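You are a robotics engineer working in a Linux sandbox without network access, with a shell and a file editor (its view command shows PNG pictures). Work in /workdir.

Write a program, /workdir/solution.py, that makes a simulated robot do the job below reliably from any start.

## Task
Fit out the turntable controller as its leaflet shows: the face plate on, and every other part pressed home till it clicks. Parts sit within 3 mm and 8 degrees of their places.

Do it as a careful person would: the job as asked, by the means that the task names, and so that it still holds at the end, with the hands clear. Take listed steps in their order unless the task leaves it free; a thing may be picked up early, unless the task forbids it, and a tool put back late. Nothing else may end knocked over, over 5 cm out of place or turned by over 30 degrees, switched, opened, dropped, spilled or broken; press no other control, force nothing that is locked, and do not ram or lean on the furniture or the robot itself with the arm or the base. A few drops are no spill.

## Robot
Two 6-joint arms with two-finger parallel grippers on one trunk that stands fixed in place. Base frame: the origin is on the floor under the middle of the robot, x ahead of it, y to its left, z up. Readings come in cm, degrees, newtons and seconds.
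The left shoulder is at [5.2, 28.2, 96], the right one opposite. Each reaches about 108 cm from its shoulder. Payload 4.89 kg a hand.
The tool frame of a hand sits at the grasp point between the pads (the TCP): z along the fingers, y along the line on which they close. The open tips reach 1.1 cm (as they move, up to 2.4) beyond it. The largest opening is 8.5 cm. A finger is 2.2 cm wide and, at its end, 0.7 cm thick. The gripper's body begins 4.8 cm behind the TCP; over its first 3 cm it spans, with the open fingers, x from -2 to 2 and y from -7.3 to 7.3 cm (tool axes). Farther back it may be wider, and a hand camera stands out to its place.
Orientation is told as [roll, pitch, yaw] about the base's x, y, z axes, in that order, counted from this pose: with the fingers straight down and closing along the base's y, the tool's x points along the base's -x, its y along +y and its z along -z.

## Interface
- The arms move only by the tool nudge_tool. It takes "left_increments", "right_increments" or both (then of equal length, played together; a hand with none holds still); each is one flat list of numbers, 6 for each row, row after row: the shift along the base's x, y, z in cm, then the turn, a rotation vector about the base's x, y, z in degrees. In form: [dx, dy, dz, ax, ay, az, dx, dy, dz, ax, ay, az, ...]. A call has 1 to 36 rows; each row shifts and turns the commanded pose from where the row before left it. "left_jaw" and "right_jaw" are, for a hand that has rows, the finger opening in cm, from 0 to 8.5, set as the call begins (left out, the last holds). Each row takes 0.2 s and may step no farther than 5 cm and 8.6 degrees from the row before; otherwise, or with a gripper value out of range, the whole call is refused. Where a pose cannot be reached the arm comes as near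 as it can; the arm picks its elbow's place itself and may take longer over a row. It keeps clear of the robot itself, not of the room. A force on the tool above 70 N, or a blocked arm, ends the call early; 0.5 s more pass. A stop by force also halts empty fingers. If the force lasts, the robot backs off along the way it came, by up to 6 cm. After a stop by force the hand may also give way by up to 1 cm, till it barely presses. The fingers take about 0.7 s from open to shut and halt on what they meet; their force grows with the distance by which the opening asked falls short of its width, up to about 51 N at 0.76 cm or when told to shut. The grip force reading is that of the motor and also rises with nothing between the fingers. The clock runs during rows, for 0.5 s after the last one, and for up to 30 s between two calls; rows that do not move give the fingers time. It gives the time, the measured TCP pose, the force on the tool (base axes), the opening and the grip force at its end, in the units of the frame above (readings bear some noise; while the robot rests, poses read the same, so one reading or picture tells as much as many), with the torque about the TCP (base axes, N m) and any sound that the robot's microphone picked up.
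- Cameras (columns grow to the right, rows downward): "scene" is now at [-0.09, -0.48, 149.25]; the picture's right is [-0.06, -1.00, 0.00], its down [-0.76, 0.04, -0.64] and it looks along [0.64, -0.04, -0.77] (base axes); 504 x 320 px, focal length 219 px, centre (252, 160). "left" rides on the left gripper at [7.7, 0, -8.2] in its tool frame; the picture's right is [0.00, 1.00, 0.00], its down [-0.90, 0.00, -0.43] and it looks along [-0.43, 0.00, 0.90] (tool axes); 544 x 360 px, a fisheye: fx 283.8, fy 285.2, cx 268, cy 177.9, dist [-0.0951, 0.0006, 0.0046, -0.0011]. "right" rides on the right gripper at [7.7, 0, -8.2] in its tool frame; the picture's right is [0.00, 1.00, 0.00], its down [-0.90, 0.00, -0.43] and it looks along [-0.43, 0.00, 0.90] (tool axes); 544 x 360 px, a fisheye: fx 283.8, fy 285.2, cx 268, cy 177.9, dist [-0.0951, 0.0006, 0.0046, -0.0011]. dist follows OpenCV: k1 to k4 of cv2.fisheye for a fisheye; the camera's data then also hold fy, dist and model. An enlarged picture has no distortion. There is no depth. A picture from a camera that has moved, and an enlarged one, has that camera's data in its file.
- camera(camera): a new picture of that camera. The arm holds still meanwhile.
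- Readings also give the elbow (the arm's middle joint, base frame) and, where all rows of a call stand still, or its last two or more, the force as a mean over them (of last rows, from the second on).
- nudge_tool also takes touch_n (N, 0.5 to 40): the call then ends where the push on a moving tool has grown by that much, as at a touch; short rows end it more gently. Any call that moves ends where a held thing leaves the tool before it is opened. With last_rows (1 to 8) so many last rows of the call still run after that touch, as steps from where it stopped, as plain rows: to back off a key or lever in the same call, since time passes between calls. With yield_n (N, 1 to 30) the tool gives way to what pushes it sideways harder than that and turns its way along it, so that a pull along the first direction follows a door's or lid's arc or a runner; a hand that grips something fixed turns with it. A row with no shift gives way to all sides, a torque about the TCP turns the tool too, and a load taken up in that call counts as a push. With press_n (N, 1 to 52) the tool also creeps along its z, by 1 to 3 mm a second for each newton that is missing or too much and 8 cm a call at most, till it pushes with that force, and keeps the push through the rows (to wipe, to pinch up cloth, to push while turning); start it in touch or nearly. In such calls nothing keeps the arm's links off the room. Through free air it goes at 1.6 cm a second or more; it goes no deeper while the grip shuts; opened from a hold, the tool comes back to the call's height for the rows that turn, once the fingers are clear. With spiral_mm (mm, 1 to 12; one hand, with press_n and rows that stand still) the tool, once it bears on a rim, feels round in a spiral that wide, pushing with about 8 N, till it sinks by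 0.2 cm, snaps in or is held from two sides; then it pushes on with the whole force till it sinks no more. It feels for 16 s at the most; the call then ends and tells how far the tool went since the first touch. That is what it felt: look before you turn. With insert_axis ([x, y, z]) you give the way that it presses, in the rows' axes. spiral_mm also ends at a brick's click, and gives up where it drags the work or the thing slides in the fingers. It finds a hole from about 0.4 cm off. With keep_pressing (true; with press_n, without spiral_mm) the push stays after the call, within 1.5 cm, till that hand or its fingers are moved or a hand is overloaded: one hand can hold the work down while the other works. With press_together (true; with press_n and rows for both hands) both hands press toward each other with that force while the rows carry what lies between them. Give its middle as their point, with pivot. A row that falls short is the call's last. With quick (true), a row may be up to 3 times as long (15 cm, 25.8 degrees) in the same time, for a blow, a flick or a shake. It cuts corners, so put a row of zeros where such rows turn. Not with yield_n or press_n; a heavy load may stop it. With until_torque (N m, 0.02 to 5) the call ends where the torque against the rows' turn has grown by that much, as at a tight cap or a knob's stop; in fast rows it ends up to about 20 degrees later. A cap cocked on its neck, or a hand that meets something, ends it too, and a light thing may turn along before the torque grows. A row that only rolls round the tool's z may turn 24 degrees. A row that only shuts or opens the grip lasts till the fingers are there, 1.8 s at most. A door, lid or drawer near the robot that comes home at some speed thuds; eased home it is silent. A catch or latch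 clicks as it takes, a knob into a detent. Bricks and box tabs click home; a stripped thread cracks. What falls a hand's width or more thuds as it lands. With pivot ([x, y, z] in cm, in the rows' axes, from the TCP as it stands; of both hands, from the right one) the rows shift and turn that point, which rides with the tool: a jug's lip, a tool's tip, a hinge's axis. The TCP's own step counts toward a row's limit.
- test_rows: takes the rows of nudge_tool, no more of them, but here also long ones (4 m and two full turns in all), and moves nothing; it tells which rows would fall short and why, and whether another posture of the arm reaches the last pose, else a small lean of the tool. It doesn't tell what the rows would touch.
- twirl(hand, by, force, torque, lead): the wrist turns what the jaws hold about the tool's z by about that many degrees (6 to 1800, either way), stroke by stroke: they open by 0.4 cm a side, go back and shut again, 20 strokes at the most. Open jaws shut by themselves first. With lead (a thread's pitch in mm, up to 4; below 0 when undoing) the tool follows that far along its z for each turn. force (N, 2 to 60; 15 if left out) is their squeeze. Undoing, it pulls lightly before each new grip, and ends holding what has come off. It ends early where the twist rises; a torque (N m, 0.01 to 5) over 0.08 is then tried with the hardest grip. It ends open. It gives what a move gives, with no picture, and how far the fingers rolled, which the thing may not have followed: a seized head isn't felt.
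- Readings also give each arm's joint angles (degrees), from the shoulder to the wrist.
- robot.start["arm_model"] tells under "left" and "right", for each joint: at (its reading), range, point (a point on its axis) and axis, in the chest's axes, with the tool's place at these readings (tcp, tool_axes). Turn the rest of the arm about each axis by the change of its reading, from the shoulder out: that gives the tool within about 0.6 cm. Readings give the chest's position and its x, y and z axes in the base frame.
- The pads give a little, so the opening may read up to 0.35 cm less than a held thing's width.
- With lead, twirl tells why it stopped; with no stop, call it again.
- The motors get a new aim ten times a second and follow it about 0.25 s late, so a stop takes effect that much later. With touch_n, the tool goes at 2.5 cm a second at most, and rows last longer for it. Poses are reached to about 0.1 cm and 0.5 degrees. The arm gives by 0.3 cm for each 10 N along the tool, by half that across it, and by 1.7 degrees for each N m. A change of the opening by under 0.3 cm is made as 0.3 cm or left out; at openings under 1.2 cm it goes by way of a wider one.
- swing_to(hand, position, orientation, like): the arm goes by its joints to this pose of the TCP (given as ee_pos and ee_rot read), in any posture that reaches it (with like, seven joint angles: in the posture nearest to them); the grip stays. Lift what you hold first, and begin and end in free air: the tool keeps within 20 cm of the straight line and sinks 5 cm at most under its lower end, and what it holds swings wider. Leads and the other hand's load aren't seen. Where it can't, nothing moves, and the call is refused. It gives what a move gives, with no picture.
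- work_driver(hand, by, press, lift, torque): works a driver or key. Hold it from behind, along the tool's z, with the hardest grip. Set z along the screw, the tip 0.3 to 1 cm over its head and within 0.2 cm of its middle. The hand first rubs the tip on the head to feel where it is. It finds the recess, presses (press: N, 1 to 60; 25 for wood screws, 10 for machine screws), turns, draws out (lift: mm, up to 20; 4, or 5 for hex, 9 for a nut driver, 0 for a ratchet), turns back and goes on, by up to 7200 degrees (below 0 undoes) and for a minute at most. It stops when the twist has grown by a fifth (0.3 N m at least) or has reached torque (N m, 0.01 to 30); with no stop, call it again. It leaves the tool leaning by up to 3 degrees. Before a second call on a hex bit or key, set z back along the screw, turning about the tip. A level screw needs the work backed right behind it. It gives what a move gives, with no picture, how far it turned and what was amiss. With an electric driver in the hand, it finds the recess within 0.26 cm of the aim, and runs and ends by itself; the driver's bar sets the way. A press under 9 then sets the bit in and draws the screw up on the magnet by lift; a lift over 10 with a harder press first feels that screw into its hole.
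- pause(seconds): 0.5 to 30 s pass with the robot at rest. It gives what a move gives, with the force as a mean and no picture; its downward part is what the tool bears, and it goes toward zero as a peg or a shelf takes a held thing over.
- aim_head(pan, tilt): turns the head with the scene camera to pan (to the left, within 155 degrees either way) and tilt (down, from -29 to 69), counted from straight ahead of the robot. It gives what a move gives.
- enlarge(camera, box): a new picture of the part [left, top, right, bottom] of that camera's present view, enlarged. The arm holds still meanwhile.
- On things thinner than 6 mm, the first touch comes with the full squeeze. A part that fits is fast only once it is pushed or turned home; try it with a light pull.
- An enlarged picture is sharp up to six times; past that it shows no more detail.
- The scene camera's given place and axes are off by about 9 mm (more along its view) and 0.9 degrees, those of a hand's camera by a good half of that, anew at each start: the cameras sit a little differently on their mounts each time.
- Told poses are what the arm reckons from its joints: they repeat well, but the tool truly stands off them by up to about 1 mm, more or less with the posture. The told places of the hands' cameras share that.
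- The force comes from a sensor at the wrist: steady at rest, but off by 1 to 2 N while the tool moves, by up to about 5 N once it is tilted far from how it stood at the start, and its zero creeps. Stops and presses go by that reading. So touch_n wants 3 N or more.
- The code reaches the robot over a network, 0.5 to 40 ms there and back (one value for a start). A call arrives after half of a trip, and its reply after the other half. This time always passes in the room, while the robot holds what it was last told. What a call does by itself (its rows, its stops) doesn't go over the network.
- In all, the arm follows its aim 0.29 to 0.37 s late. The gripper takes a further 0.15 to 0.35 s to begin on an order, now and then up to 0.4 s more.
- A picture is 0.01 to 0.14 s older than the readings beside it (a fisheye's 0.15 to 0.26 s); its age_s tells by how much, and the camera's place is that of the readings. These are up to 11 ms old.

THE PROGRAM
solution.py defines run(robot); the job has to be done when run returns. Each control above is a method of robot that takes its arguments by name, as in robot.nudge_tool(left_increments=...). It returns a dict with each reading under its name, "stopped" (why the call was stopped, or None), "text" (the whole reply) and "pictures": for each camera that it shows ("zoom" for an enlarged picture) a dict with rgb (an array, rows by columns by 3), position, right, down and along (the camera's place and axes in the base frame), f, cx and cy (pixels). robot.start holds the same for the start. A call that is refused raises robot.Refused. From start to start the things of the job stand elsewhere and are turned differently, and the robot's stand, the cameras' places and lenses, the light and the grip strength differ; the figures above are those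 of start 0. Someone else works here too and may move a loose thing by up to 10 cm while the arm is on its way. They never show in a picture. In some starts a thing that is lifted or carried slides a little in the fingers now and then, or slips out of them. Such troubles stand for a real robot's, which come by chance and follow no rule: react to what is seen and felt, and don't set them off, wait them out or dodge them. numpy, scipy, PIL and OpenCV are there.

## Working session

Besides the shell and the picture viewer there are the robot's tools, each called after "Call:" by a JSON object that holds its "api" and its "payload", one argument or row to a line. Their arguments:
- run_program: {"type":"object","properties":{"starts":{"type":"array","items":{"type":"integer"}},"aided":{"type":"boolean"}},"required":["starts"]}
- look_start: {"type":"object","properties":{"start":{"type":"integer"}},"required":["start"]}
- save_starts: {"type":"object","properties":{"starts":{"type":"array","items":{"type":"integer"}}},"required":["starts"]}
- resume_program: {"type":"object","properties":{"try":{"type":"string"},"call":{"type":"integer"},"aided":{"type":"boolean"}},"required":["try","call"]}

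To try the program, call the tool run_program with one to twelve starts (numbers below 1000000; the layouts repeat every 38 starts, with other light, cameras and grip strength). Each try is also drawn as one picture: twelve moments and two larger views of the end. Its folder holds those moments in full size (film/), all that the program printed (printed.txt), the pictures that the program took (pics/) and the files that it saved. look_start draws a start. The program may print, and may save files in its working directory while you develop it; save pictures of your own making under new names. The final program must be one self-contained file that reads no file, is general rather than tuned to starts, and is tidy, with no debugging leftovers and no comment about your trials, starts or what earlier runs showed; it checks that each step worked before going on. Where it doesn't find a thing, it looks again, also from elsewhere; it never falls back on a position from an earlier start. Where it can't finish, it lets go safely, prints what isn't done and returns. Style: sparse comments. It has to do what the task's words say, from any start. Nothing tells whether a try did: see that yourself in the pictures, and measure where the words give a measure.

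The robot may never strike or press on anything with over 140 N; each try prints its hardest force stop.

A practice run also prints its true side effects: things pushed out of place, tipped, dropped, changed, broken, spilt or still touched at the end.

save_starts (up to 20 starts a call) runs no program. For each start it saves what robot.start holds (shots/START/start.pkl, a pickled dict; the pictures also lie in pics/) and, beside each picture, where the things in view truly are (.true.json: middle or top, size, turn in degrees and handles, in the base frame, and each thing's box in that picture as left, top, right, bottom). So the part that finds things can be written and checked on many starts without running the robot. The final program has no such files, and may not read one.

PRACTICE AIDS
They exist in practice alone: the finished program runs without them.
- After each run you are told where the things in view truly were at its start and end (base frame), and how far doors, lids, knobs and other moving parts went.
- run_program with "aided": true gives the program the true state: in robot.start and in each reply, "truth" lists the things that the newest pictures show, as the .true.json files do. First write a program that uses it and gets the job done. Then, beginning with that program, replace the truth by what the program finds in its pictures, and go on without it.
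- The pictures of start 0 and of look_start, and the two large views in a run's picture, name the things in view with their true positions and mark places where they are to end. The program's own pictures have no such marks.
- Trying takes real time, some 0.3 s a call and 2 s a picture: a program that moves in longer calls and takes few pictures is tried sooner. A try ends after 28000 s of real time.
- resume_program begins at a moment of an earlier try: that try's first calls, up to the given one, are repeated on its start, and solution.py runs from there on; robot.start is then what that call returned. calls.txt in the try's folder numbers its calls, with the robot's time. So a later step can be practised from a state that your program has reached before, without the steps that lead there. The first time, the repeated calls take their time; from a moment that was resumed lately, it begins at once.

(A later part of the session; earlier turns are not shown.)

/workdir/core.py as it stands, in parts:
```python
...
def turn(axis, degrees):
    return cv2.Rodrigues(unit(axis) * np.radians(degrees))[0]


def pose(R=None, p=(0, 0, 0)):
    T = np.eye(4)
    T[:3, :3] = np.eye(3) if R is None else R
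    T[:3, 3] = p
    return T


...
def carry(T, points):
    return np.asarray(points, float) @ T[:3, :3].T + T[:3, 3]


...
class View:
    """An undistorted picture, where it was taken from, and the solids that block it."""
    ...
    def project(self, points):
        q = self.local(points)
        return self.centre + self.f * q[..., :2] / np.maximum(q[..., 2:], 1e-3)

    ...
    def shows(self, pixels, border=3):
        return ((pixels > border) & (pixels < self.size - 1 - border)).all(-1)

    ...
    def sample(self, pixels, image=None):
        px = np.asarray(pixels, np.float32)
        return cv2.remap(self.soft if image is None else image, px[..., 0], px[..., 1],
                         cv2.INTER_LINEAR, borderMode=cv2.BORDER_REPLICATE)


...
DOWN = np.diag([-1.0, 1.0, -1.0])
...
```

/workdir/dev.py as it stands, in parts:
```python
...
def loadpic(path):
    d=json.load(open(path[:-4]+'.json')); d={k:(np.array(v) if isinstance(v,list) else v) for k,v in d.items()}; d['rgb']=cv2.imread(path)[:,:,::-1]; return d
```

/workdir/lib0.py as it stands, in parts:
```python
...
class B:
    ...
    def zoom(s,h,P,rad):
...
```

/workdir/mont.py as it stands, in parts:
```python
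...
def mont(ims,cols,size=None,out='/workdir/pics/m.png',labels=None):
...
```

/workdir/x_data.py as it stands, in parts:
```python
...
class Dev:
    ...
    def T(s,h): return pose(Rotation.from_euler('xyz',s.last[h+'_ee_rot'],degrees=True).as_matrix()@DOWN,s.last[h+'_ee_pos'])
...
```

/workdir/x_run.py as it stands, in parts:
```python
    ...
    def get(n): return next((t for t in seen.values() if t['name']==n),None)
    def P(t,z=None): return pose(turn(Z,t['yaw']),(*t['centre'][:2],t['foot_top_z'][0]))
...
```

```bash
cd /workdir && cat build.py dev.py mont.py x_data.py x_run.py; ls runs
```

```text
import glob,sys
src='\n'.join(open(f).read().rstrip('\n')+'\n' for f in sorted(glob.glob('/workdir/src/?_*.py')))
open('/workdir/core.py','w').write(src)
if len(sys.argv)>1:
    extra=''.join('\n\n'+open(f).read() for f in sys.argv[1:] if f!='final')
    open('/workdir/solution.py','w').write(src+extra)
from core import *
import pickle,json,mont
from scipy.optimize import least_squares
np.set_printoptions(precision=3,suppress=True,linewidth=170)
def draw(view,items,up=1):
    im=view.rgb[:,:,::-1].copy()
    if up!=1: im=cv2.resize(im,None,fx=up,fy=up,interpolation=cv2.INTER_CUBIC)
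    for it in items:
        sh,T=it[:2]; col=it[2] if len(it)>2 else (0,0,255)
        e=Edges(sh,T,view,2)
        for p in e.pixels: cv2.circle(im,tuple(np.round(((p+.5)*up-.5)*8).astype(int)),8,col,-1,cv2.LINE_AA,3)
    return im
def v6(x): return pose(Rotation.from_rotvec(x[3:6],degrees=True).as_matrix(),x[:3])
def to6(T): return np.concatenate([T[:3,3],Rotation.from_matrix(T[:3,:3]).as_rotvec(degrees=True)])
def loadpic(path):
    d=json.load(open(path[:-4]+'.json')); d={k:(np.array(v) if isinstance(v,list) else v) for k,v in d.items()}; d['rgb']=cv2.imread(path)[:,:,::-1]; return d
import sys,cv2,numpy as np
def mont(ims,cols,size=None,out='/workdir/pics/m.png',labels=None):
    if size is None: size=(max(i.shape[1] for i in ims),max(i.shape[0] for i in ims))
    T=[]
    for k,i in enumerate(ims):
        s=min(size[0]/i.shape[1],size[1]/i.shape[0]); j=cv2.resize(i,(int(i.shape[1]*s),int(i.shape[0]*s)),interpolation=cv2.INTER_AREA if s<1 else cv2.INTER_LINEAR)
        t=np.zeros((size[1],size[0],3),np.uint8); t[:j.shape[0],:j.shape[1]]=j
        if labels: cv2.putText(t,str(labels[k]),(3,14),0,0.45,(0,255,255),1)
        T.append(t)
    while len(T)%cols: T.append(np.zeros_like(T[0]))
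    cv2.imwrite(out,np.vstack([np.hstack(T[i:i+cols]) for i in range(0,len(T),cols)]))
if __name__=='__main__':
    cols=int(sys.argv[1]); w=int(sys.argv[2]); fs=sys.argv[3:]
    ims=[cv2.imread(f) for f in fs]
    mont(ims,cols,(w,int(w*ims[0].shape[0]/ims[0].shape[1])),labels=[f.split('/')[-1][:-4] for f in fs])
import pickle
class Dev:
    def __init__(s,robot): s.r=robot; s.last=robot.start; s.log=[]
    def T(s,h): return pose(Rotation.from_euler('xyz',s.last[h+'_ee_rot'],degrees=True).as_matrix()@DOWN,s.last[h+'_ee_pos'])
    def send(s,h,rows,jaw=None,**kw):
        for i in range(0,len(rows),36):
            a={h+'_increments':[float(v) for r in rows[i:i+36] for v in r]}
            if jaw is not None: a[h+'_jaw']=jaw
            s.last=s.r.nudge_tool(**a,**kw)
        return s.last
    def go(s,h,T,jaw=None,still=4,**kw):
        A=s.T(h); s.send(h,rows_along(A,glide(h,A,T))+[np.zeros(6)]*still,jaw,**kw)
        e=np.linalg.norm(s.T(h)[:3,3]-T[:3,3])
        if (e>.2 or s.last['stopped']) and not kw: print('short',h,e,s.last['stopped'])
    def shot(s,h,P,rad,tag):
        c=s.r.start['pictures'][h]; q=carry(inverse(s.T(h)@CAMERA),P)
        r=np.hypot(q[0],q[1]); th=np.arctan2(r,q[2]); k=c['dist']
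        td=th*(1+k[0]*th**2+k[1]*th**4+k[2]*th**6+k[3]*th**8)
        u=c['cx']+c['f']*td*q[0]/max(r,1e-9); v=c['cy']+c['fy']*td*q[1]/max(r,1e-9); w=c['f']*rad/np.linalg.norm(q)
        return s.box(h,[max(0,u-w),max(0,v-w),min(544,u+w),min(360,v+w)],tag)
    def box(s,h,box,tag):
        r=s.r.enlarge(camera=h,box=[float(b) for b in box]); s.log.append((tag,h,r['pictures']['zoom'],{k:v for k,v in s.last.items() if k not in('pictures','text','truth','arm_model')},[k for k in r if k!='truth'][:3])); return r
    def aim(s,h,P,yaw,lean,dist):
        R=upright(yaw,lean); C=R@CAMERA[:3,:3]; T=pose(R,np.array(P)-dist*C[:,2]-R@CAMERA[:3,3])
        if Posture(h,T).ok: s.go(h,T); return True
    def say(s,h,tag): print(tag,*(s.last[h+k] for k in('_ee_pos','_ee_rot','_wrist_force','_opening')),s.last['stopped'],s.last['t'])
def run(robot):
    d=Dev(robot); tr=robot.start['truth']
    seen={}
    def note(r):
        for t in r.get('truth',[]): seen.setdefault((t['name'],round(t['centre'][0]/2),round(t['centre'][1]/2)),t)
    def get(n): return next((t for t in seen.values() if t['name']==n),None)
    def P(t,z=None): return pose(turn(Z,t['yaw']),(*t['centre'][:2],t['foot_top_z'][0]))
    note(robot.start); note(d.box('scene',[130,10,374,254],'scene'))
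    C=P(get('controller chassis')); B=P(get('blue work board')) if get('blue work board') else pose(turn(Z,-45),C[:3,3])
    yaw=heading(B)+90
    park={'left':pose(upright(20),(35,45,110)),'right':pose(upright(-20),(35,-55,110))}
    if C[1,3]<-30: park['right']=pose(upright(-60),(15,-85,110))
    for h,sg in(('right',1),('left',-1)): d.go(h,park[h])
    note(d.box('scene',[130,10,374,254],'scene'))
    for h,sg in(('right',1),('left',-1)):
        spot=carry(B,(sg*15,-2,0)); spot[2]=106
        d.go(h,pose(upright(yaw),spot))
        note(d.box(h,[130,205,410,360],'fingers'))
        for bx in([70,0,290,220],[250,0,470,220],[120,60,420,360]): note(d.box(h,bx,'survey'))
        d.go(h,park[h])
    Lf=get('controller leaflet'); hard=[chassis_boxes(C),box((0,0,70),(400,400,9.8))]
    if Lf: hard.append(leaflet_boxes(P(Lf)))
    hard=np.vstack(hard); blk=as_solids(hard[:1])+(as_solids(hard[-2:]) if Lf else [])
    def views(h,p,n,dist,rad,tag):
        dirs=[]
        cand=[]
        for yw in range(0,360,30):
            for lean in(10,-10,-25):
                for off in(-20,0,12):
                    R=upright(yw,lean); ray=R@CAMERA[:3,:3]@turn(X,-off)@Z; T=pose(R,p-dist*ray-R@CAMERA[:3,3])
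                    if angle(ray,-Z)<50 and Posture(h,T).ok and clearance(np.vstack([body_boxes(h,T),moved(finger_boxes(8.5),T)]),hard)[0]>2.5 and not hidden(p[None]+(0,0,.0 if tag!='chassis' else 4),p-dist*ray,blk)[0]: cand.append((T,ray))
        for i in range(n):
            if not cand: print('no view',tag); return
            w=Posture(h,d.T(h)).wrist
            T,ray=min(cand,key=lambda c:np.linalg.norm(Posture(h,c[0]).wrist-w)*.1+(abs(angle(c[1],-Z)-22) if not dirs else -min(48,min(angle(c[1],r) for r in dirs))))
            dirs.append(ray); d.go(h,T,still=3); note(d.shot(h,p,rad,tag))
    for h in('right','left'):
        d.go(h,pose(upright(yaw),(*C[:2,3],102)) if Posture(h,pose(upright(yaw),(*C[:2,3],102))).ok else d.T(h))
        views(h,carry(C,(0,0,2.8)),3,27,11,'chassis')
        for t in list(seen.values()):
            if t['name'] in('controller chassis','purple cloth','blue work board','controller leaflet') or 'size' not in t: continue
            p=np.array(t['centre']); 
            if np.linalg.norm(p-B[:3,3])>42: continue
            if (np.linalg.norm(p[:2]-(6,42))<np.linalg.norm(p[:2]-(6,-42)))!=(h=='left'): continue
            odd=t['tilt'] not in(0,90) or t['foot_top_z'][0]<74.7
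            plate=t['name']=='face plate'
            views(h,p,3 if odd else 2,26 if plate else 22,12 if plate else 4.5,json.dumps(t))
        d.go(h,shifted(d.T(h),(0,0,8))); d.go(h,park[h])
    pickle.dump(([(a,b,r) for a,b,c,r,_ in d.log],list(seen.values())),open('log.pkl','wb'))
import json
002_start1
004_start0
005_start0
006_start0
007_start1
008_start16
009_start1
009_start13
009_start32
009_start5
```

View /workdir/start0/pics/000_scene.png

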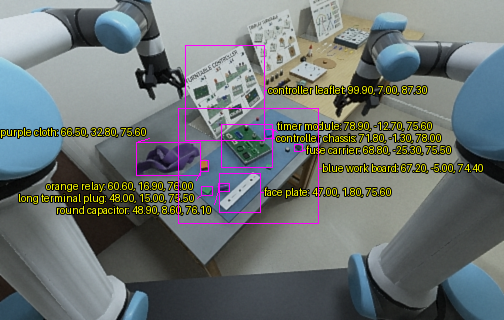

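```bash
cd /workdir && ls runs/009_start1 runs/009_start1/pics | head -40; python3 - <<'E'
import pickle
l,t=pickle.load(open('runs/009_start1/log.pkl','rb'))
for i,(tag,h,r) in enumerate(l): print(i,h,tag[:200])
for x in t: print({k:v for k,v in x.items()})
print(l[3][2])
E
```

```text
runs/009_start1:
calls.txt
film
film.png
log.pkl
pics
printed.txt
solution.py

runs/009_start1/pics:
000_left.json
000_left.png
000_right.json
000_right.png
000_scene.json
000_scene.png
001_zoom.json
001_zoom.png
005_zoom.json
005_zoom.png
007_zoom.json
007_zoom.png
008_zoom.json
008_zoom.png
009_zoom.json
009_zoom.png
010_zoom.json
010_zoom.png
014_zoom.json
014_zoom.png
015_zoom.json
015_zoom.png
016_zoom.json
016_zoom.png
017_zoom.json
017_zoom.png
023_zoom.json
023_zoom.png
025_zoom.json
025_zoom.png
0 scene scene
1 scene scene
2 right fingers
3 right survey
4 right survey
5 right survey
6 left fingers
7 left survey
8 left survey
9 left survey
10 right chassis
11 right chassis
12 right chassis
13 right {"name": "fuse carrier", "centre": [88.0, -3.8, 75.3], "size": [2.6, 1.2, 2.4], "yaw": -94.0, "tilt": 70, "foot_top_z": [73.7, 76.8]}
14 right {"name": "fuse carrier", "centre": [88.0, -3.8, 75.3], "size": [2.6, 1.2, 2.4], "yaw": -94.0, "tilt": 70, "foot_top_z": [73.7, 76.8]}
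15 right {"name": "fuse carrier", "centre": [88.0, -3.8, 75.3], "size": [2.6, 1.2, 2.4], "yaw": -94.0, "tilt": 70, "foot_top_z": [73.7, 76.8]}
16 right {"name": "fuse carrier", "centre": [73.4, -24.8, 75.5], "size": [2.6, 1.2, 2.4], "yaw": 118.0, "tilt": 90, "foot_top_z": [74.9, 76.1]}
17 right {"name": "fuse carrier", "centre": [73.4, -24.8, 75.5], "size": [2.6, 1.2, 2.4], "yaw": 118.0, "tilt": 90, "foot_top_z": [74.9, 76.1]}
18 right {"name": "timer module", "centre": [84.3, -11.3, 75.6], "size": [4.6, 1.5, 3.0], "yaw": 161.0, "tilt": 90, "foot_top_z": [74.9, 76.4]}
19 right {"name": "timer module", "centre": [84.3, -11.3, 75.6], "size": [4.6, 1.5, 3.0], "yaw": 161.0, "tilt": 90, "foot_top_z": [74.9, 76.4]}
20 right {"name": "fluted knob", "centre": [68.8, -29.1, 75.3], "size": [2.2, 2.2, 1.6], "yaw": -27.0, "tilt": 33, "foot_top_z": [73.8, 76.7]}
21 right {"name": "fluted knob", "centre": [68.8, -29.1, 75.3], "size": [2.2, 2.2, 1.6], "yaw": -27.0, "tilt": 33, "foot_top_z": [73.8, 76.7]}
22 right {"name": "fluted knob", "centre": [68.8, -29.1, 75.3], "size": [2.2, 2.2, 1.6], "yaw": -27.0, "tilt": 33, "foot_top_z": [73.8, 76.7]}
23 right {"name": "red lamp lens", "centre": [65.1, -17.6, 75.7], "size": [1.7, 1.7, 1.6], "yaw": 139.0, "tilt": 0, "foot_top_z": [74.9, 76.5]}
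24 right {"name": "red lamp lens", "centre": [65.1, -17.6, 75.7], "size": [1.7, 1.7, 1.6], "yaw": 139.0, "tilt": 0, "foot_top_z": [74.9, 76.5]}
25 left chassis
26 left chassis
27 left chassis
28 left {"name": "face plate", "centre": [43.5, 5.3, 75.6], "size": [19.2, 4.0, 1.5], "yaw": -45.0, "tilt": 0, "foot_top_z": [74.9, 76.4]}
29 left {"name": "face plate", "centre": [43.5, 5.3, 75.6], "size": [19.2, 4.0, 1.5], "yaw": -45.0, "tilt": 0, "foot_top_z": [74.9, 76.4]}
30 left {"name": "orange relay", "centre": [54.2, 18.5, 76.0], "size": [2.8, 2.2, 4.2], "yaw": 180.0, "tilt": 90, "foot_top_z": [74.9, 77.1]}
31 left {"name": "orange relay", "centre": [54.2, 18.5, 76.0], "size": [2.8, 2.2, 4.2], "yaw": 180.0, "tilt": 90, "foot_top_z": [74.9, 77.1]}
32 left {"name": "short terminal plug", "centre": [49.8, 20.6, 75.5], "size": [1.7, 1.3, 2.4], "yaw": -48.0, "tilt": 90, "foot_top_z": [74.9, 76.2]}
33 left {"name": "short terminal plug", "centre": [49.8, 20.6, 75.5], "size": [1.7, 1.3, 2.4], "yaw": -48.0, "tilt": 90, "foot_top_z": [74.9, 76.2]}
34 left {"name": "long terminal plug", "centre": [69.8, 12.8, 75.5], "size": [3.2, 1.3, 2.4], "yaw": -17.0, "tilt": 90, "foot_top_z": [74.9, 76.2]}
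35 left {"name": "long terminal plug", "centre": [69.8, 12.8, 75.5], "size": [3.2, 1.3, 2.4], "yaw": -17.0, "tilt": 90, "foot_top_z": [74.9, 76.2]}
36 left {"name": "round capacitor", "centre": [56.8, 11.4, 76.1], "size": [2.5, 2.5, 3.9], "yaw": -67.0, "tilt": 90, "foot_top_z": [74.9, 77.4]}
37 left {"name": "round capacitor", "centre": [56.8, 11.4, 76.1], "size": [2.5, 2.5, 3.9], "yaw": -67.0, "tilt": 90, "foot_top_z": [74.9, 77.4]}
38 left {"name": "fluted knob", "centre": [82.5, 3.0, 75.1], "size": [2.2, 2.2, 1.6], "yaw": -49.0, "tilt": 90, "foot_top_z": [73.7, 76.4]}
39 left {"name": "fluted knob", "centre": [82.5, 3.0, 75.1], "size": [2.2, 2.2, 1.6], "yaw": -49.0, "tilt": 90, "foot_top_z": [73.7, 76.4]}
40 left {"name": "fluted knob", "centre": [82.5, 3.0, 75.1], "size": [2.2, 2.2, 1.6], "yaw": -49.0, "tilt": 90, "foot_top_z": [73.7, 76.4]}
{'name': 'controller chassis', 'centre': [65.1, 0.0, 78.0], 'size': [21.0, 14.4, 6.2], 'yaw': -45.0, 'tilt': 0, 'foot_top_z': [74.9, 81.0]}
{'name': 'face plate', 'centre': [43.5, 5.3, 75.6], 'size': [19.2, 4.0, 1.5], 'yaw': -45.0, 'tilt': 0, 'foot_top_z': [74.9, 76.4]}
{'name': 'orange relay', 'centre': [54.2, 18.5, 76.0], 'size': [2.8, 2.2, 4.2], 'yaw': 180.0, 'tilt': 90, 'foot_top_z': [74.9, 77.1]}
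{'name': 'fuse carrier', 'centre': [88.0, -3.8, 75.3], 'size': [2.6, 1.2, 2.4], 'yaw': -94.0, 'tilt': 70, 'foot_top_z': [73.7, 76.8]}
{'name': 'fuse carrier', 'centre': [73.4, -24.8, 75.5], 'size': [2.6, 1.2, 2.4], 'yaw': 118.0, 'tilt': 90, 'foot_top_z': [74.9, 76.1]}
{'name': 'short terminal plug', 'centre': [49.8, 20.6, 75.5], 'size': [1.7, 1.3, 2.4], 'yaw': -48.0, 'tilt': 90, 'foot_top_z': [74.9, 76.2]}
{'name': 'long terminal plug', 'centre': [69.8, 12.8, 75.5], 'size': [3.2, 1.3, 2.4], 'yaw': -17.0, 'tilt': 90, 'foot_top_z': [74.9, 76.2]}
{'name': 'timer module', 'centre': [84.3, -11.3, 75.6], 'size': [4.6, 1.5, 3.0], 'yaw': 161.0, 'tilt': 90, 'foot_top_z': [74.9, 76.4]}
{'name': 'round capacitor', 'centre': [56.8, 11.4, 76.1], 'size': [2.5, 2.5, 3.9], 'yaw': -67.0, 'tilt': 90, 'foot_top_z': [74.9, 77.4]}
{'name': 'fluted knob', 'centre': [82.5, 3.0, 75.1], 'size': [2.2, 2.2, 1.6], 'yaw': -49.0, 'tilt': 90, 'foot_top_z': [73.7, 76.4]}
{'name': 'fluted knob', 'centre': [68.8, -29.1, 75.3], 'size': [2.2, 2.2, 1.6], 'yaw': -27.0, 'tilt': 33, 'foot_top_z': [73.8, 76.7]}
{'name': 'red lamp lens', 'centre': [65.1, -17.6, 75.7], 'size': [1.7, 1.7, 1.6], 'yaw': 139.0, 'tilt': 0, 'foot_top_z': [74.9, 76.5]}
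{'name': 'purple cloth', 'centre': [62.9, 36.4, 75.6], 'corners': [[64.4, 23.2, 74.1], [72.3, 29.2, 74.3], [60.8, 49.6, 74.5], [55.0, 49.0, 74.7]], 'top_z': 80.1, 'own_corners': [[55.4, 46.1, 74.1], [67.6, 40.6, 74.1], [63.1, 26.2, 74.1], [59.9, 26.9, 74.1]], 'lies_open': 0.26}
{'name': 'blue work board', 'centre': [63.6, -1.4, 74.4], 'size': [62.0, 30.0, 0.9], 'yaw': -45.0, 'tilt': 0, 'foot_top_z': [74.0, 74.9]}
{'name': 'controller leaflet', 'centre': [96.2, 9.7, 87.3], 'size': [42.0, 19.3, 26.5], 'yaw': -47.0, 'tilt': 0, 'foot_top_z': [74.0, 100.5]}
{'name': 'nylon spacer', 'centre': [118.1, -20.5, 75.8], 'size': [1.2, 1.2, 2.0], 'yaw': -45.0, 'tilt': 0, 'foot_top_z': [74.8, 76.7]}
{'name': 'cross coupler', 'centre': [111.7, -27.6, 75.3], 'size': [7.7, 7.7, 2.6], 'yaw': 0.0, 'tilt': 0, 'foot_top_z': [74.0, 76.5]}
{'name': 'roller post', 'centre': [121.8, -13.6, 76.0], 'size': [2.0, 1.4, 4.1], 'yaw': -45.0, 'tilt': 0, 'foot_top_z': [74.0, 78.1]}
{'stopped': None, 't': 11.4, 'left_ee_pos': [35.03, 44.95, 109.96], 'left_ee_rot': [0.0, 0.2, 19.9], 'left_wrist_force': [0.1, 0.3, 0.0], 'left_mean force': [-0.01, -0.06, -0.36], 'left_ft_torque': [-0.03, 0.02, -0.01], 'left_opening': 8.51, 'left_gripper_force': 0.0, 'left_joint angles': [-33.1, -33.0, 0.0, 119.3, 86.2, 90.1, -13.1], 'left_elbow': [-13.0, 28.8, 131.7], 'right_ee_pos': [72.77, -13.32, 106.03], 'right_ee_rot': [0.0, -0.3, 44.9], 'right_wrist_force': [0.0, -0.1, -0.1], 'right_mean force': [0.28, 0.09, 0.17], 'right_ft_torque': [0.03, -0.01, -0.01], 'right_opening': 8.51, 'right_gripper_force': 0.1, 'right_joint angles': [12.6, 31.4, 0.0, 61.6, 93.3, 89.8, -32.4], 'right_elbow': [27.51, -36.47, 132.3], "right joints allow a turn about the tool's z of": [200.0, -140.0], 'chest position': [0.0, 0.0, 95.98], 'chest axes':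 [[1.0, 0.0, 0.0], [0.0, 1.0, 0.0], [0.0, 0.0, 1.0]], 'head pan, tilt': [-5.5, 52.3]}
```

```bash
cd /workdir && python3 mont.py 5 380 $(ls runs/009_start1/pics/*zoom.png | head -13)
```

```text
(no output)
```

View /workdir/pics/m.png

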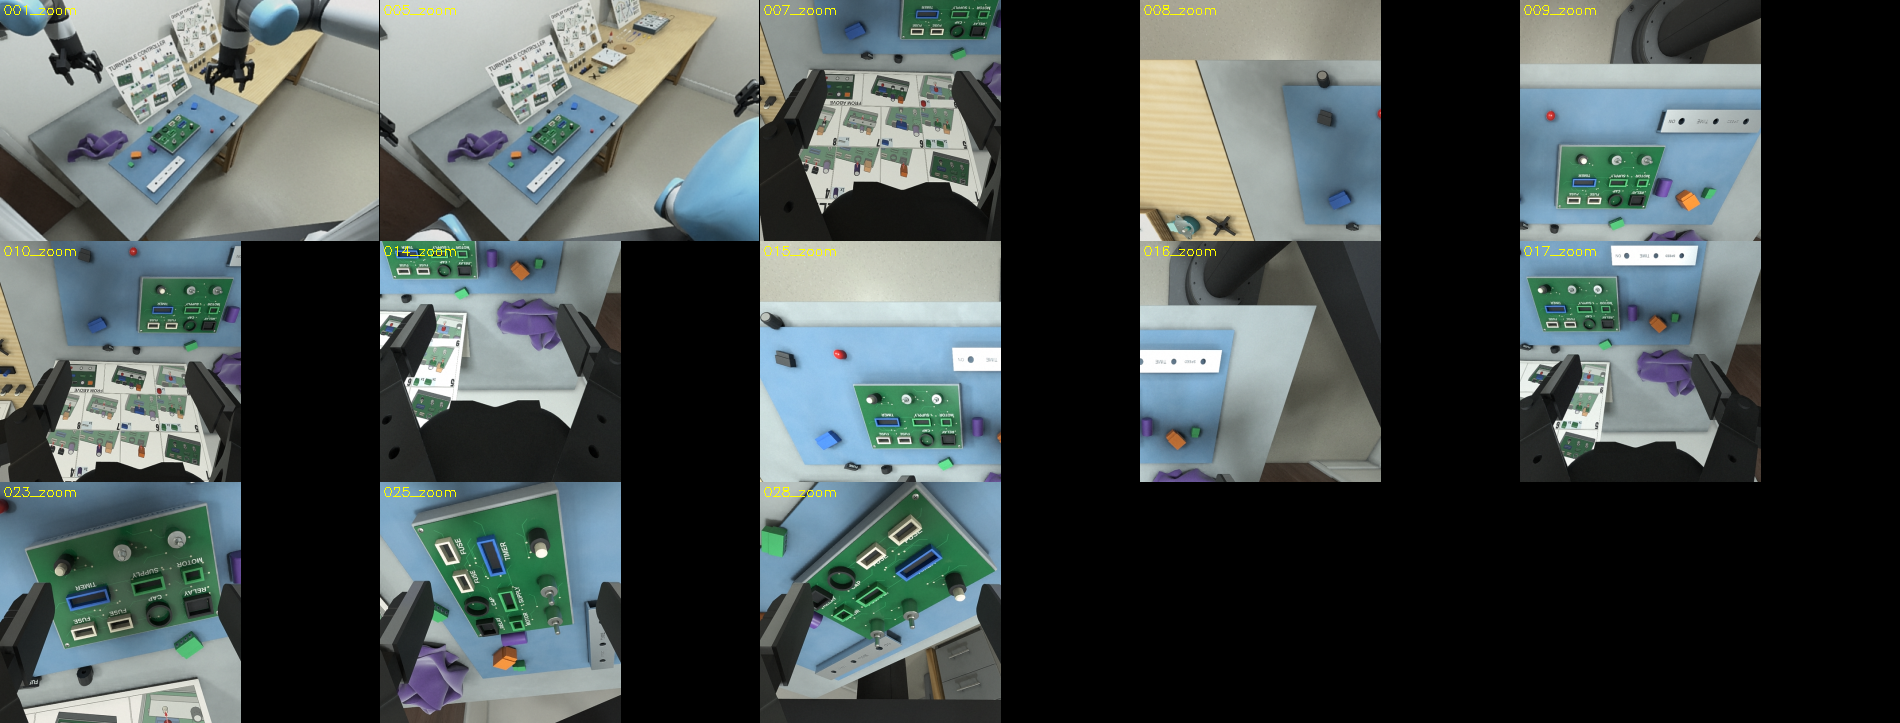

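```bash
cd /workdir && python3 mont.py 7 270 $(ls runs/009_start1/pics/*zoom.png | tail -n +14)
```

```text
(no output)
```

View /workdir/pics/m.png

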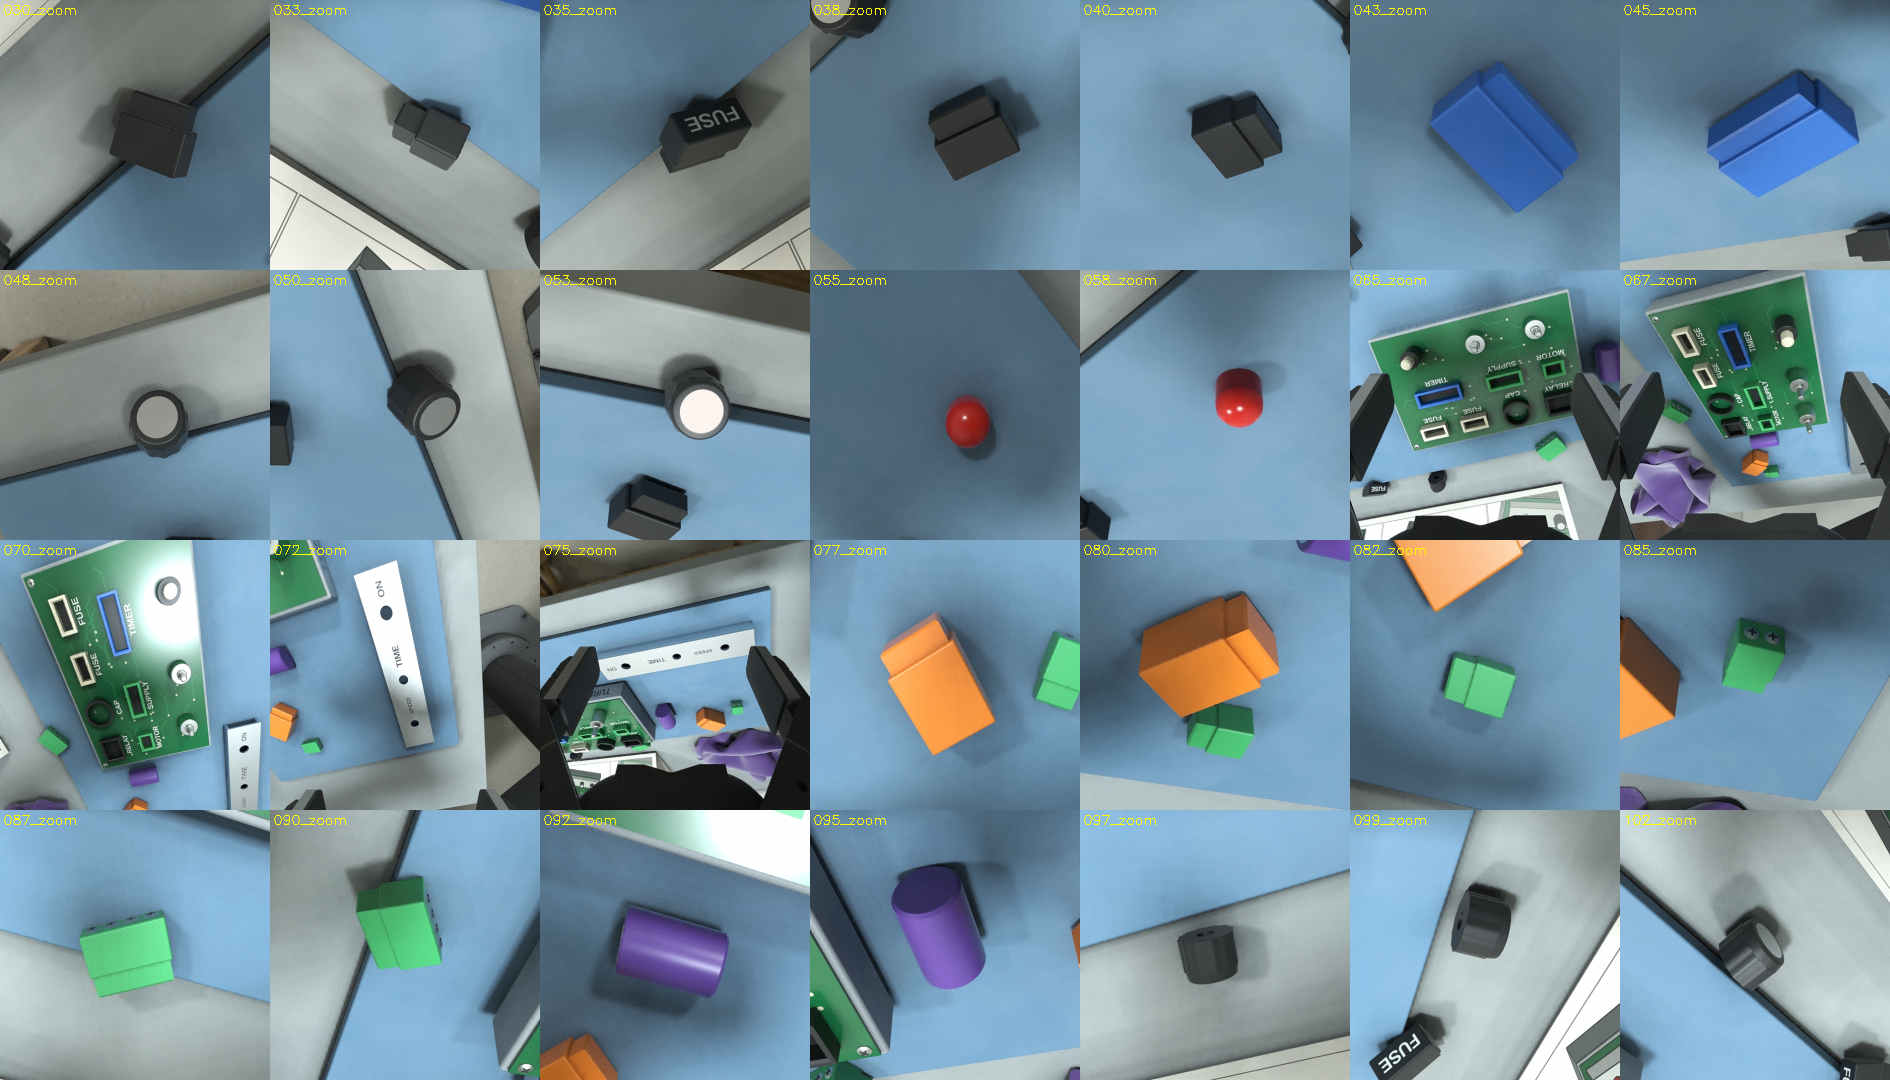

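```bash
cd /workdir && cat > odd.py <<'E'
import json,glob,numpy as np
for s in range(38):
    seen={}
    for f in glob.glob(f'shots/{s}/pics/*.true.json'):
        d=json.load(open(f)); d=d if isinstance(d,list) else d.get('things',d)
        for t in d: seen[(t['name'],round(t['centre'][0]),round(t['centre'][1]))]=t
    B=next((t for t in seen.values() if t['name']=='blue work board'),None)
    if B is None: print(s,'noboard'); continue
    a=np.radians(B['yaw']); loc=lambda t:np.round(np.array([[np.cos(a),np.sin(a)],[-np.sin(a),np.cos(a)]])@(np.array(t['centre'][:2])-B['centre'][:2])).astype(int).tolist()
    o=[]
    for t in seen.values():
        n=t['name']; k=[x for x in('relay','capacitor','fuse','short','long','timer','face','knob','lens') if x in n]
        if not k or abs(loc(t)[0])>45: continue
        k=k[0]; norm=0 if k in('face','knob','lens') else 90
        if abs(t['tilt']-norm)>2 or t['centre'][2]-0<0 or t['foot_top_z'][0]<74.7 or t['foot_top_z'][0]>75.1: o.append(f"{k}:{t['tilt']}@{loc(t)}z{t['foot_top_z'][0]}")
    L=next((t for t in seen.values() if t['name']=='controller leaflet'),None); C=next((t for t in seen.values() if t['name']=='controller chassis'),None); P=next((t for t in seen.values() if t['name']=='face plate'),None)
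    print(s,'B',B['centre'][:2],'L',L and (loc(L),int(L['yaw']-B['yaw'])),'C',C and (loc(C),int(C['yaw']-B['yaw'])),'P',P and (loc(P),int(P['yaw']-B['yaw'])),' '.join(o))
E
python3 odd.py | sed 's/, /,/g'
```

```text
0 B [67.2,-5.0] L ([15,32],6) C ([1,6],76) P ([-19,-9],0) 
1 B [63.6,-1.4] L None C ([0,2],0) P ([-19,-9],0) fuse:70@[19,16]z73.7 knob:90@[10,16]z73.7 knob:33@[23,-16]z73.8
2 B [63.6,-1.4] L ([13,33],-6) C ([0,2],0) P ([-27,-3],3) 
3 B [73.8,3.7] L ([6,32],-15) C ([0,2],0) P ([-19,-9],0) 
4 B [64.0,-2.2] L None C ([0,2],0) P ([-19,-10],0) 
5 B [72.8,-11.0] L None C ([0,2],0) P ([-19,-9],0) fuse:127@[26,16]z74.0
6 B [74.2,-5.0] L None C ([3,0],-86) P ([-16,-11],178) timer:102@[10,16]z74.0
7 B [66.3,-4.6] L ([9,31],-2) C ([0,2],0) P ([-19,-10],0) lens:0@[13,17]z74.0
8 B [71.1,-9.0] L None C ([6,6],96) P ([-19,-10],0) 
9 B [74.8,1.1] L None C ([0,2],0) P ([-19,-9],0) capacitor:89@[-18,15]z74.6 lens:0@[16,17]z74.0
10 B [68.1,7.6] L ([14,31],10) C ([0,2],0) P ([-26,-9],37) 
11 B [71.4,-9.2] L ([6,30],3) C ([0,2],0) P ([-19,-10],0) knob:90@[13,-16]z73.7 lens:0@[14,16]z74.0
12 B [72.2,-11.6] L ([9,32],7) C ([0,2],0) P ([-19,-10],0) fuse:51@[30,16]z73.8
13 noboard
14 B [67.4,-4.7] L None C ([3,-6],85) P ([-19,-10],0) 
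15 B [74.7,-4.6] L None C ([0,3],-33) P ([-24,-5],192) long:0@[-24,1]z74.9
16 B [67.8,-6.2] L None C ([1,2],0) P ([-19,-9],0) 
17 B [63.6,-1.4] L ([13,31],-3) C ([0,2],0) P ([-10,-9],2) fuse:90@[18,17]z74.0 timer:106@[27,16]z74.0
18 B [73.6,-6.3] L None C ([0,2],0) P ([-23,-9],172) 
19 B [73.5,4.1] L None C ([2,2],183) P ([-15,-11],183) 
20 B [74.2,-12.0] L None C ([3,0],-73) P ([-19,-9],0) fuse:108@[15,-16]z74.0 lens:90@[16,19]z73.9
21 B [63.7,4.7] L ([6,33],-2) C ([-4,-3],-86) P ([-27,-6],6) fuse:73@[25,16]z73.8
22 B [62.6,5.2] L ([7,33],-2) C ([0,2],0) P ([-19,-10],0) 
23 B [78.7,-1.1] L None C ([0,2],0) P ([-27,-10],180) 
24 B [77.8,-1.4] L None C ([0,2],0) P ([-25,-4],-72) 
25 B [67.9,1.8] L ([12,31],9) C ([0,2],0) P ([-10,-11],171) 
26 B [67.2,2.1] L None C ([0,2],0) P ([-24,-10],4) capacitor:110@[1,16]z73.5
27 B [77.4,-1.2] L None C ([0,4],6) P ([-19,-9],0) lens:161@[8,-18]z73.7
28 B [63.6,4.7] L ([9,33],-2) C ([0,2],0) P ([-19,-9],0) knob:0@[21,17]z74.0
29 B [77.8,-8.5] L None C ([3,6],100) P ([-22,-10],29) fuse:121@[11,-16]z74.0 knob:32@[23,16]z73.8
30 B [76.0,-5.9] L None C ([-4,2],181) P ([-19,-9],0) lens:131@[7,-18]z73.5
31 B [74.7,2.3] L None C ([0,2],0) P ([-26,-9],7) 
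32 B [42.7,-42.1] L ([6,33],-6) C ([0,2],0) P ([-19,-10],0) 
33 B [67.4,8.8] L None C ([8,6],-95) P ([-24,-9],157) capacitor:89@[-13,14]z74.6
34 B [44.3,-40.8] L None C ([0,2],0) P ([-19,-10],0) 
35 B [71.0,-0.3] L None C ([0,2],0) P ([-19,-10],0) 
36 B [65.3,-2.8] L ([8,31],-6) C ([0,2],0) P ([-27,-6],192) timer:69@[14,-16]z73.8
37 B [68.0,7.5] L ([8,33],0) C ([0,2],0) P ([-19,-10],0) 
```

```bash
cd /workdir && python3 build.py && cat > ds.py <<'E'
from dev import *
import glob
def load(run):
    l,tr=pickle.load(open(f'{run}/log.pkl','rb')); fs=sorted(glob.glob(f'{run}/pics/*zoom.png'))
    return [(tag,h,loadpic(f),r) for (tag,h,r),f in zip(l,fs)],tr
def tool(r,h): return pose(Rotation.from_euler('xyz',r[h+'_ee_rot'],degrees=True).as_matrix()@DOWN,r[h+'_ee_pos'])
E
cat > u1.py <<'E'
from ds import *
ims=[]
for s in (1,5,13,32):
    d,tr=load(f'runs/009_start{s}')
    ims+=[x[2]['rgb'][:,:,::-1] for x in d if x[0] in('survey',)]
mont.mont(ims,6,(310,310))
E
python3 u1.py
```

```text
(no output)
```

View /workdir/pics/m.png

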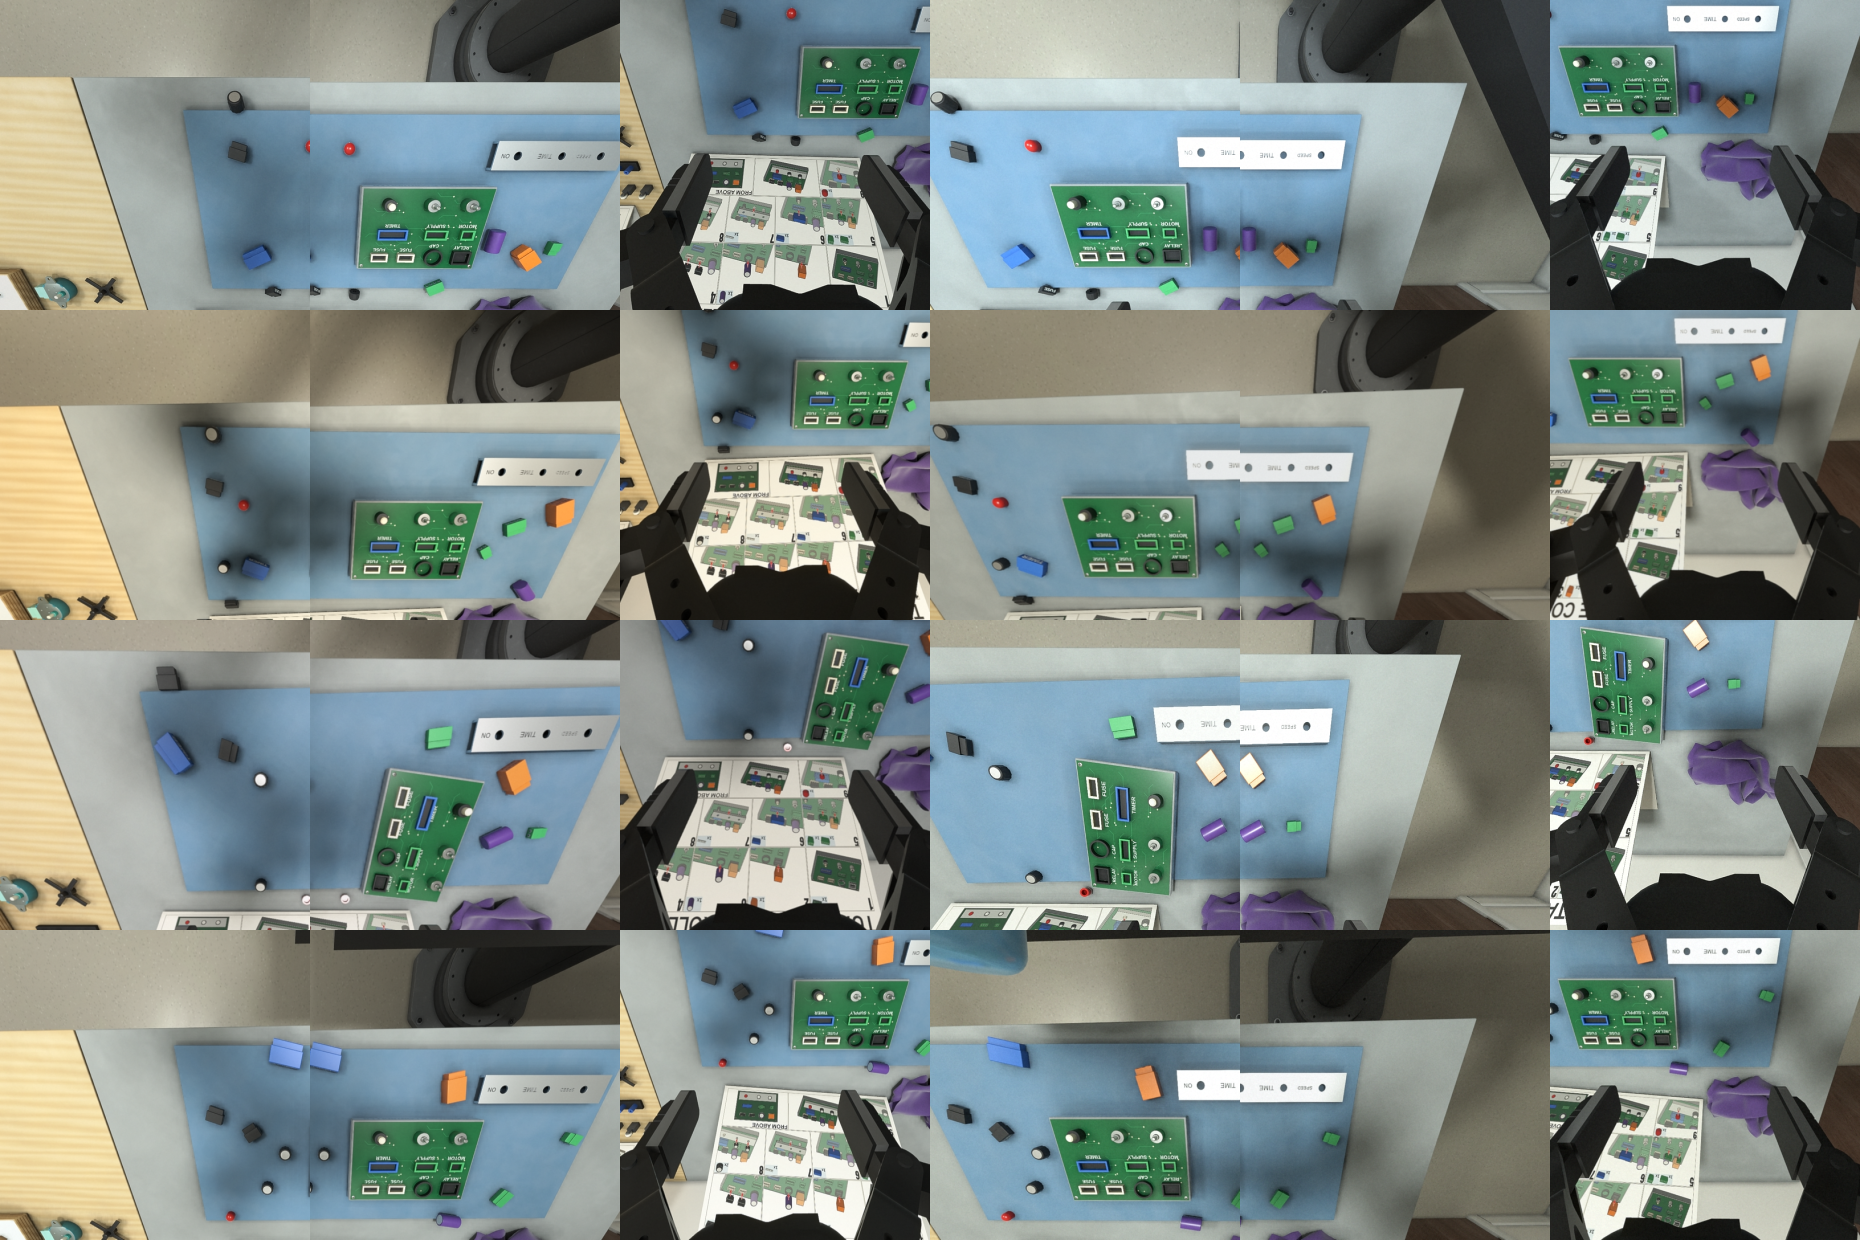

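```bash
cd /workdir && cat > u2.py <<'E'
from ds import *
import collections
S=collections.defaultdict(list)
for s in (1,5,13,32):
    d,tr=load(f'runs/009_start{s}')
    B=next(t for t in tr if t['name']=='blue work board'); TB=pose(turn(Z,B['yaw']),(*B['centre'][:2],74.9))
    ref={}
    for h in('left','right'):
        px=[];pt=[]
        for tag,hh,p,r in d:
            if hh==h and tag=='survey':
                v=View(p); g=np.array([(x,y,0) for x in range(-29,30,2) for y in range(-13,14,2) if abs(x)>12]); q=v.project(carry(TB,g)); px.append(v.sample(q[None])[0][v.shows(q)])
                g=np.array([(x,y,-.9) for x in range(-29,30,2) for y in(-17,-18)]); q=v.project(carry(TB,g)); pt.append(v.sample(q[None])[0][v.shows(q)])
        f=lambda a:np.log(a[:,[0,2]]+4)-np.log(a[:,[1]]+4)
        a=f(np.vstack(px)); ref[h]=np.median(a,0); print(s,h,'board',ref[h],np.percentile(a,[15,85],axis=0).ravel(),'table-board',np.median(f(np.vstack(pt)),0)-ref[h],np.median(np.vstack(px),0))
    for tag,h,p,r in d:
        if tag[0]=='{':
            t=json.loads(tag); v=View(p); q=v.project(np.array(t['centre']))+np.mgrid[-25:26:5,-25:26:5].reshape(2,-1).T+(20,0)
            c=np.median(v.sample(q[None])[0],0); S[t['name']].append([*(f(c[None])[0]-ref[h]),c.mean()])
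for k,a in S.items():
    a=np.array(a); print(k,len(a),'\n  ',np.percentile(a,[0,15,50,85,100],axis=0).T.round(2).tolist())
E
python3 u2.py
```

```text
1 left board [-0.286  0.17 ] [-0.305  0.154 -0.201  0.181] table-board [ 0.208 -0.165] [119.172 159.072 189.344]
1 right board [-0.272  0.153] [-0.286  0.139 -0.255  0.165] table-board [ 0.218 -0.167] [ 93.255 123.273 144.416]
5 left board [-0.213  0.1  ] [-0.231  0.003 -0.089  0.11 ] table-board [ 0.2   -0.166] [117.92  144.627 154.881]
5 right board [-0.201  0.084] [-0.215  0.061 -0.183  0.092] table-board [ 0.221 -0.174] [101.602 125.887 135.397]
13 left board [-0.248  0.132] [-0.265  0.118 -0.199  0.14 ] table-board [ 0.2   -0.164] [127.978 165.185 188.223]
13 right board [-0.232  0.15 ] [-0.248  0.14  -0.213  0.158] table-board [ 0.212 -0.173] [ 95.776 122.097 143.939]
32 left board [-0.255  0.123] [-0.27   0.103 -0.224  0.133] table-board [ 0.216 -0.188] [103.784 136.032 154.067]
32 right board [-0.254  0.141] [-0.267  0.132 -0.238  0.148] table-board [ 0.241 -0.208] [103.009 136.133 154.898]
fuse carrier 19 
   [[0.16, 0.2, 0.23, 0.24, 0.26], [-0.21, -0.19, -0.16, -0.13, 0.01], [23.97, 35.8, 44.33, 71.45, 88.04]]
timer module 8 
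   [[-0.34, -0.27, -0.24, -0.16, -0.05], [0.27, 0.31, 0.36, 0.41, 0.41], [57.89, 74.14, 100.29, 137.96, 140.43]]
fluted knob 18 
   [[0.03, 0.11, 0.22, 0.25, 0.25], [-0.22, -0.2, -0.15, -0.07, -0.01], [19.16, 31.8, 55.39, 133.49, 191.6]]
red lamp lens 9 
   [[0.69, 1.0, 1.16, 1.51, 2.06], [-0.37, -0.3, -0.21, -0.1, -0.05], [40.43, 47.86, 63.03, 73.99, 80.66]]
face plate 8 
   [[0.22, 0.22, 0.23, 0.24, 0.24], [-0.17, -0.17, -0.16, -0.15, -0.15], [161.06, 168.29, 225.63, 233.66, 253.64]]
orange relay 8 
   [[0.61, 0.62, 0.76, 0.84, 0.87], [-1.2, -1.11, -0.84, -0.69, -0.49], [88.29, 100.24, 144.71, 159.36, 175.33]]
short terminal plug 8 
   [[-0.57, -0.54, -0.51, -0.4, -0.33], [-0.66, -0.64, -0.6, -0.54, -0.53], [47.07, 58.86, 113.7, 149.51, 151.08]]
long terminal plug 8 
   [[-0.66, -0.59, -0.55, -0.51, -0.45], [-0.71, -0.7, -0.65, -0.6, -0.58], [55.19, 70.37, 83.36, 141.01, 156.35]]
round capacitor 8 
   [[0.43, 0.51, 0.52, 0.55, 0.58], [0.32, 0.45, 0.48, 0.54, 0.58], [59.66, 62.86, 90.61, 133.4, 144.6]]
```

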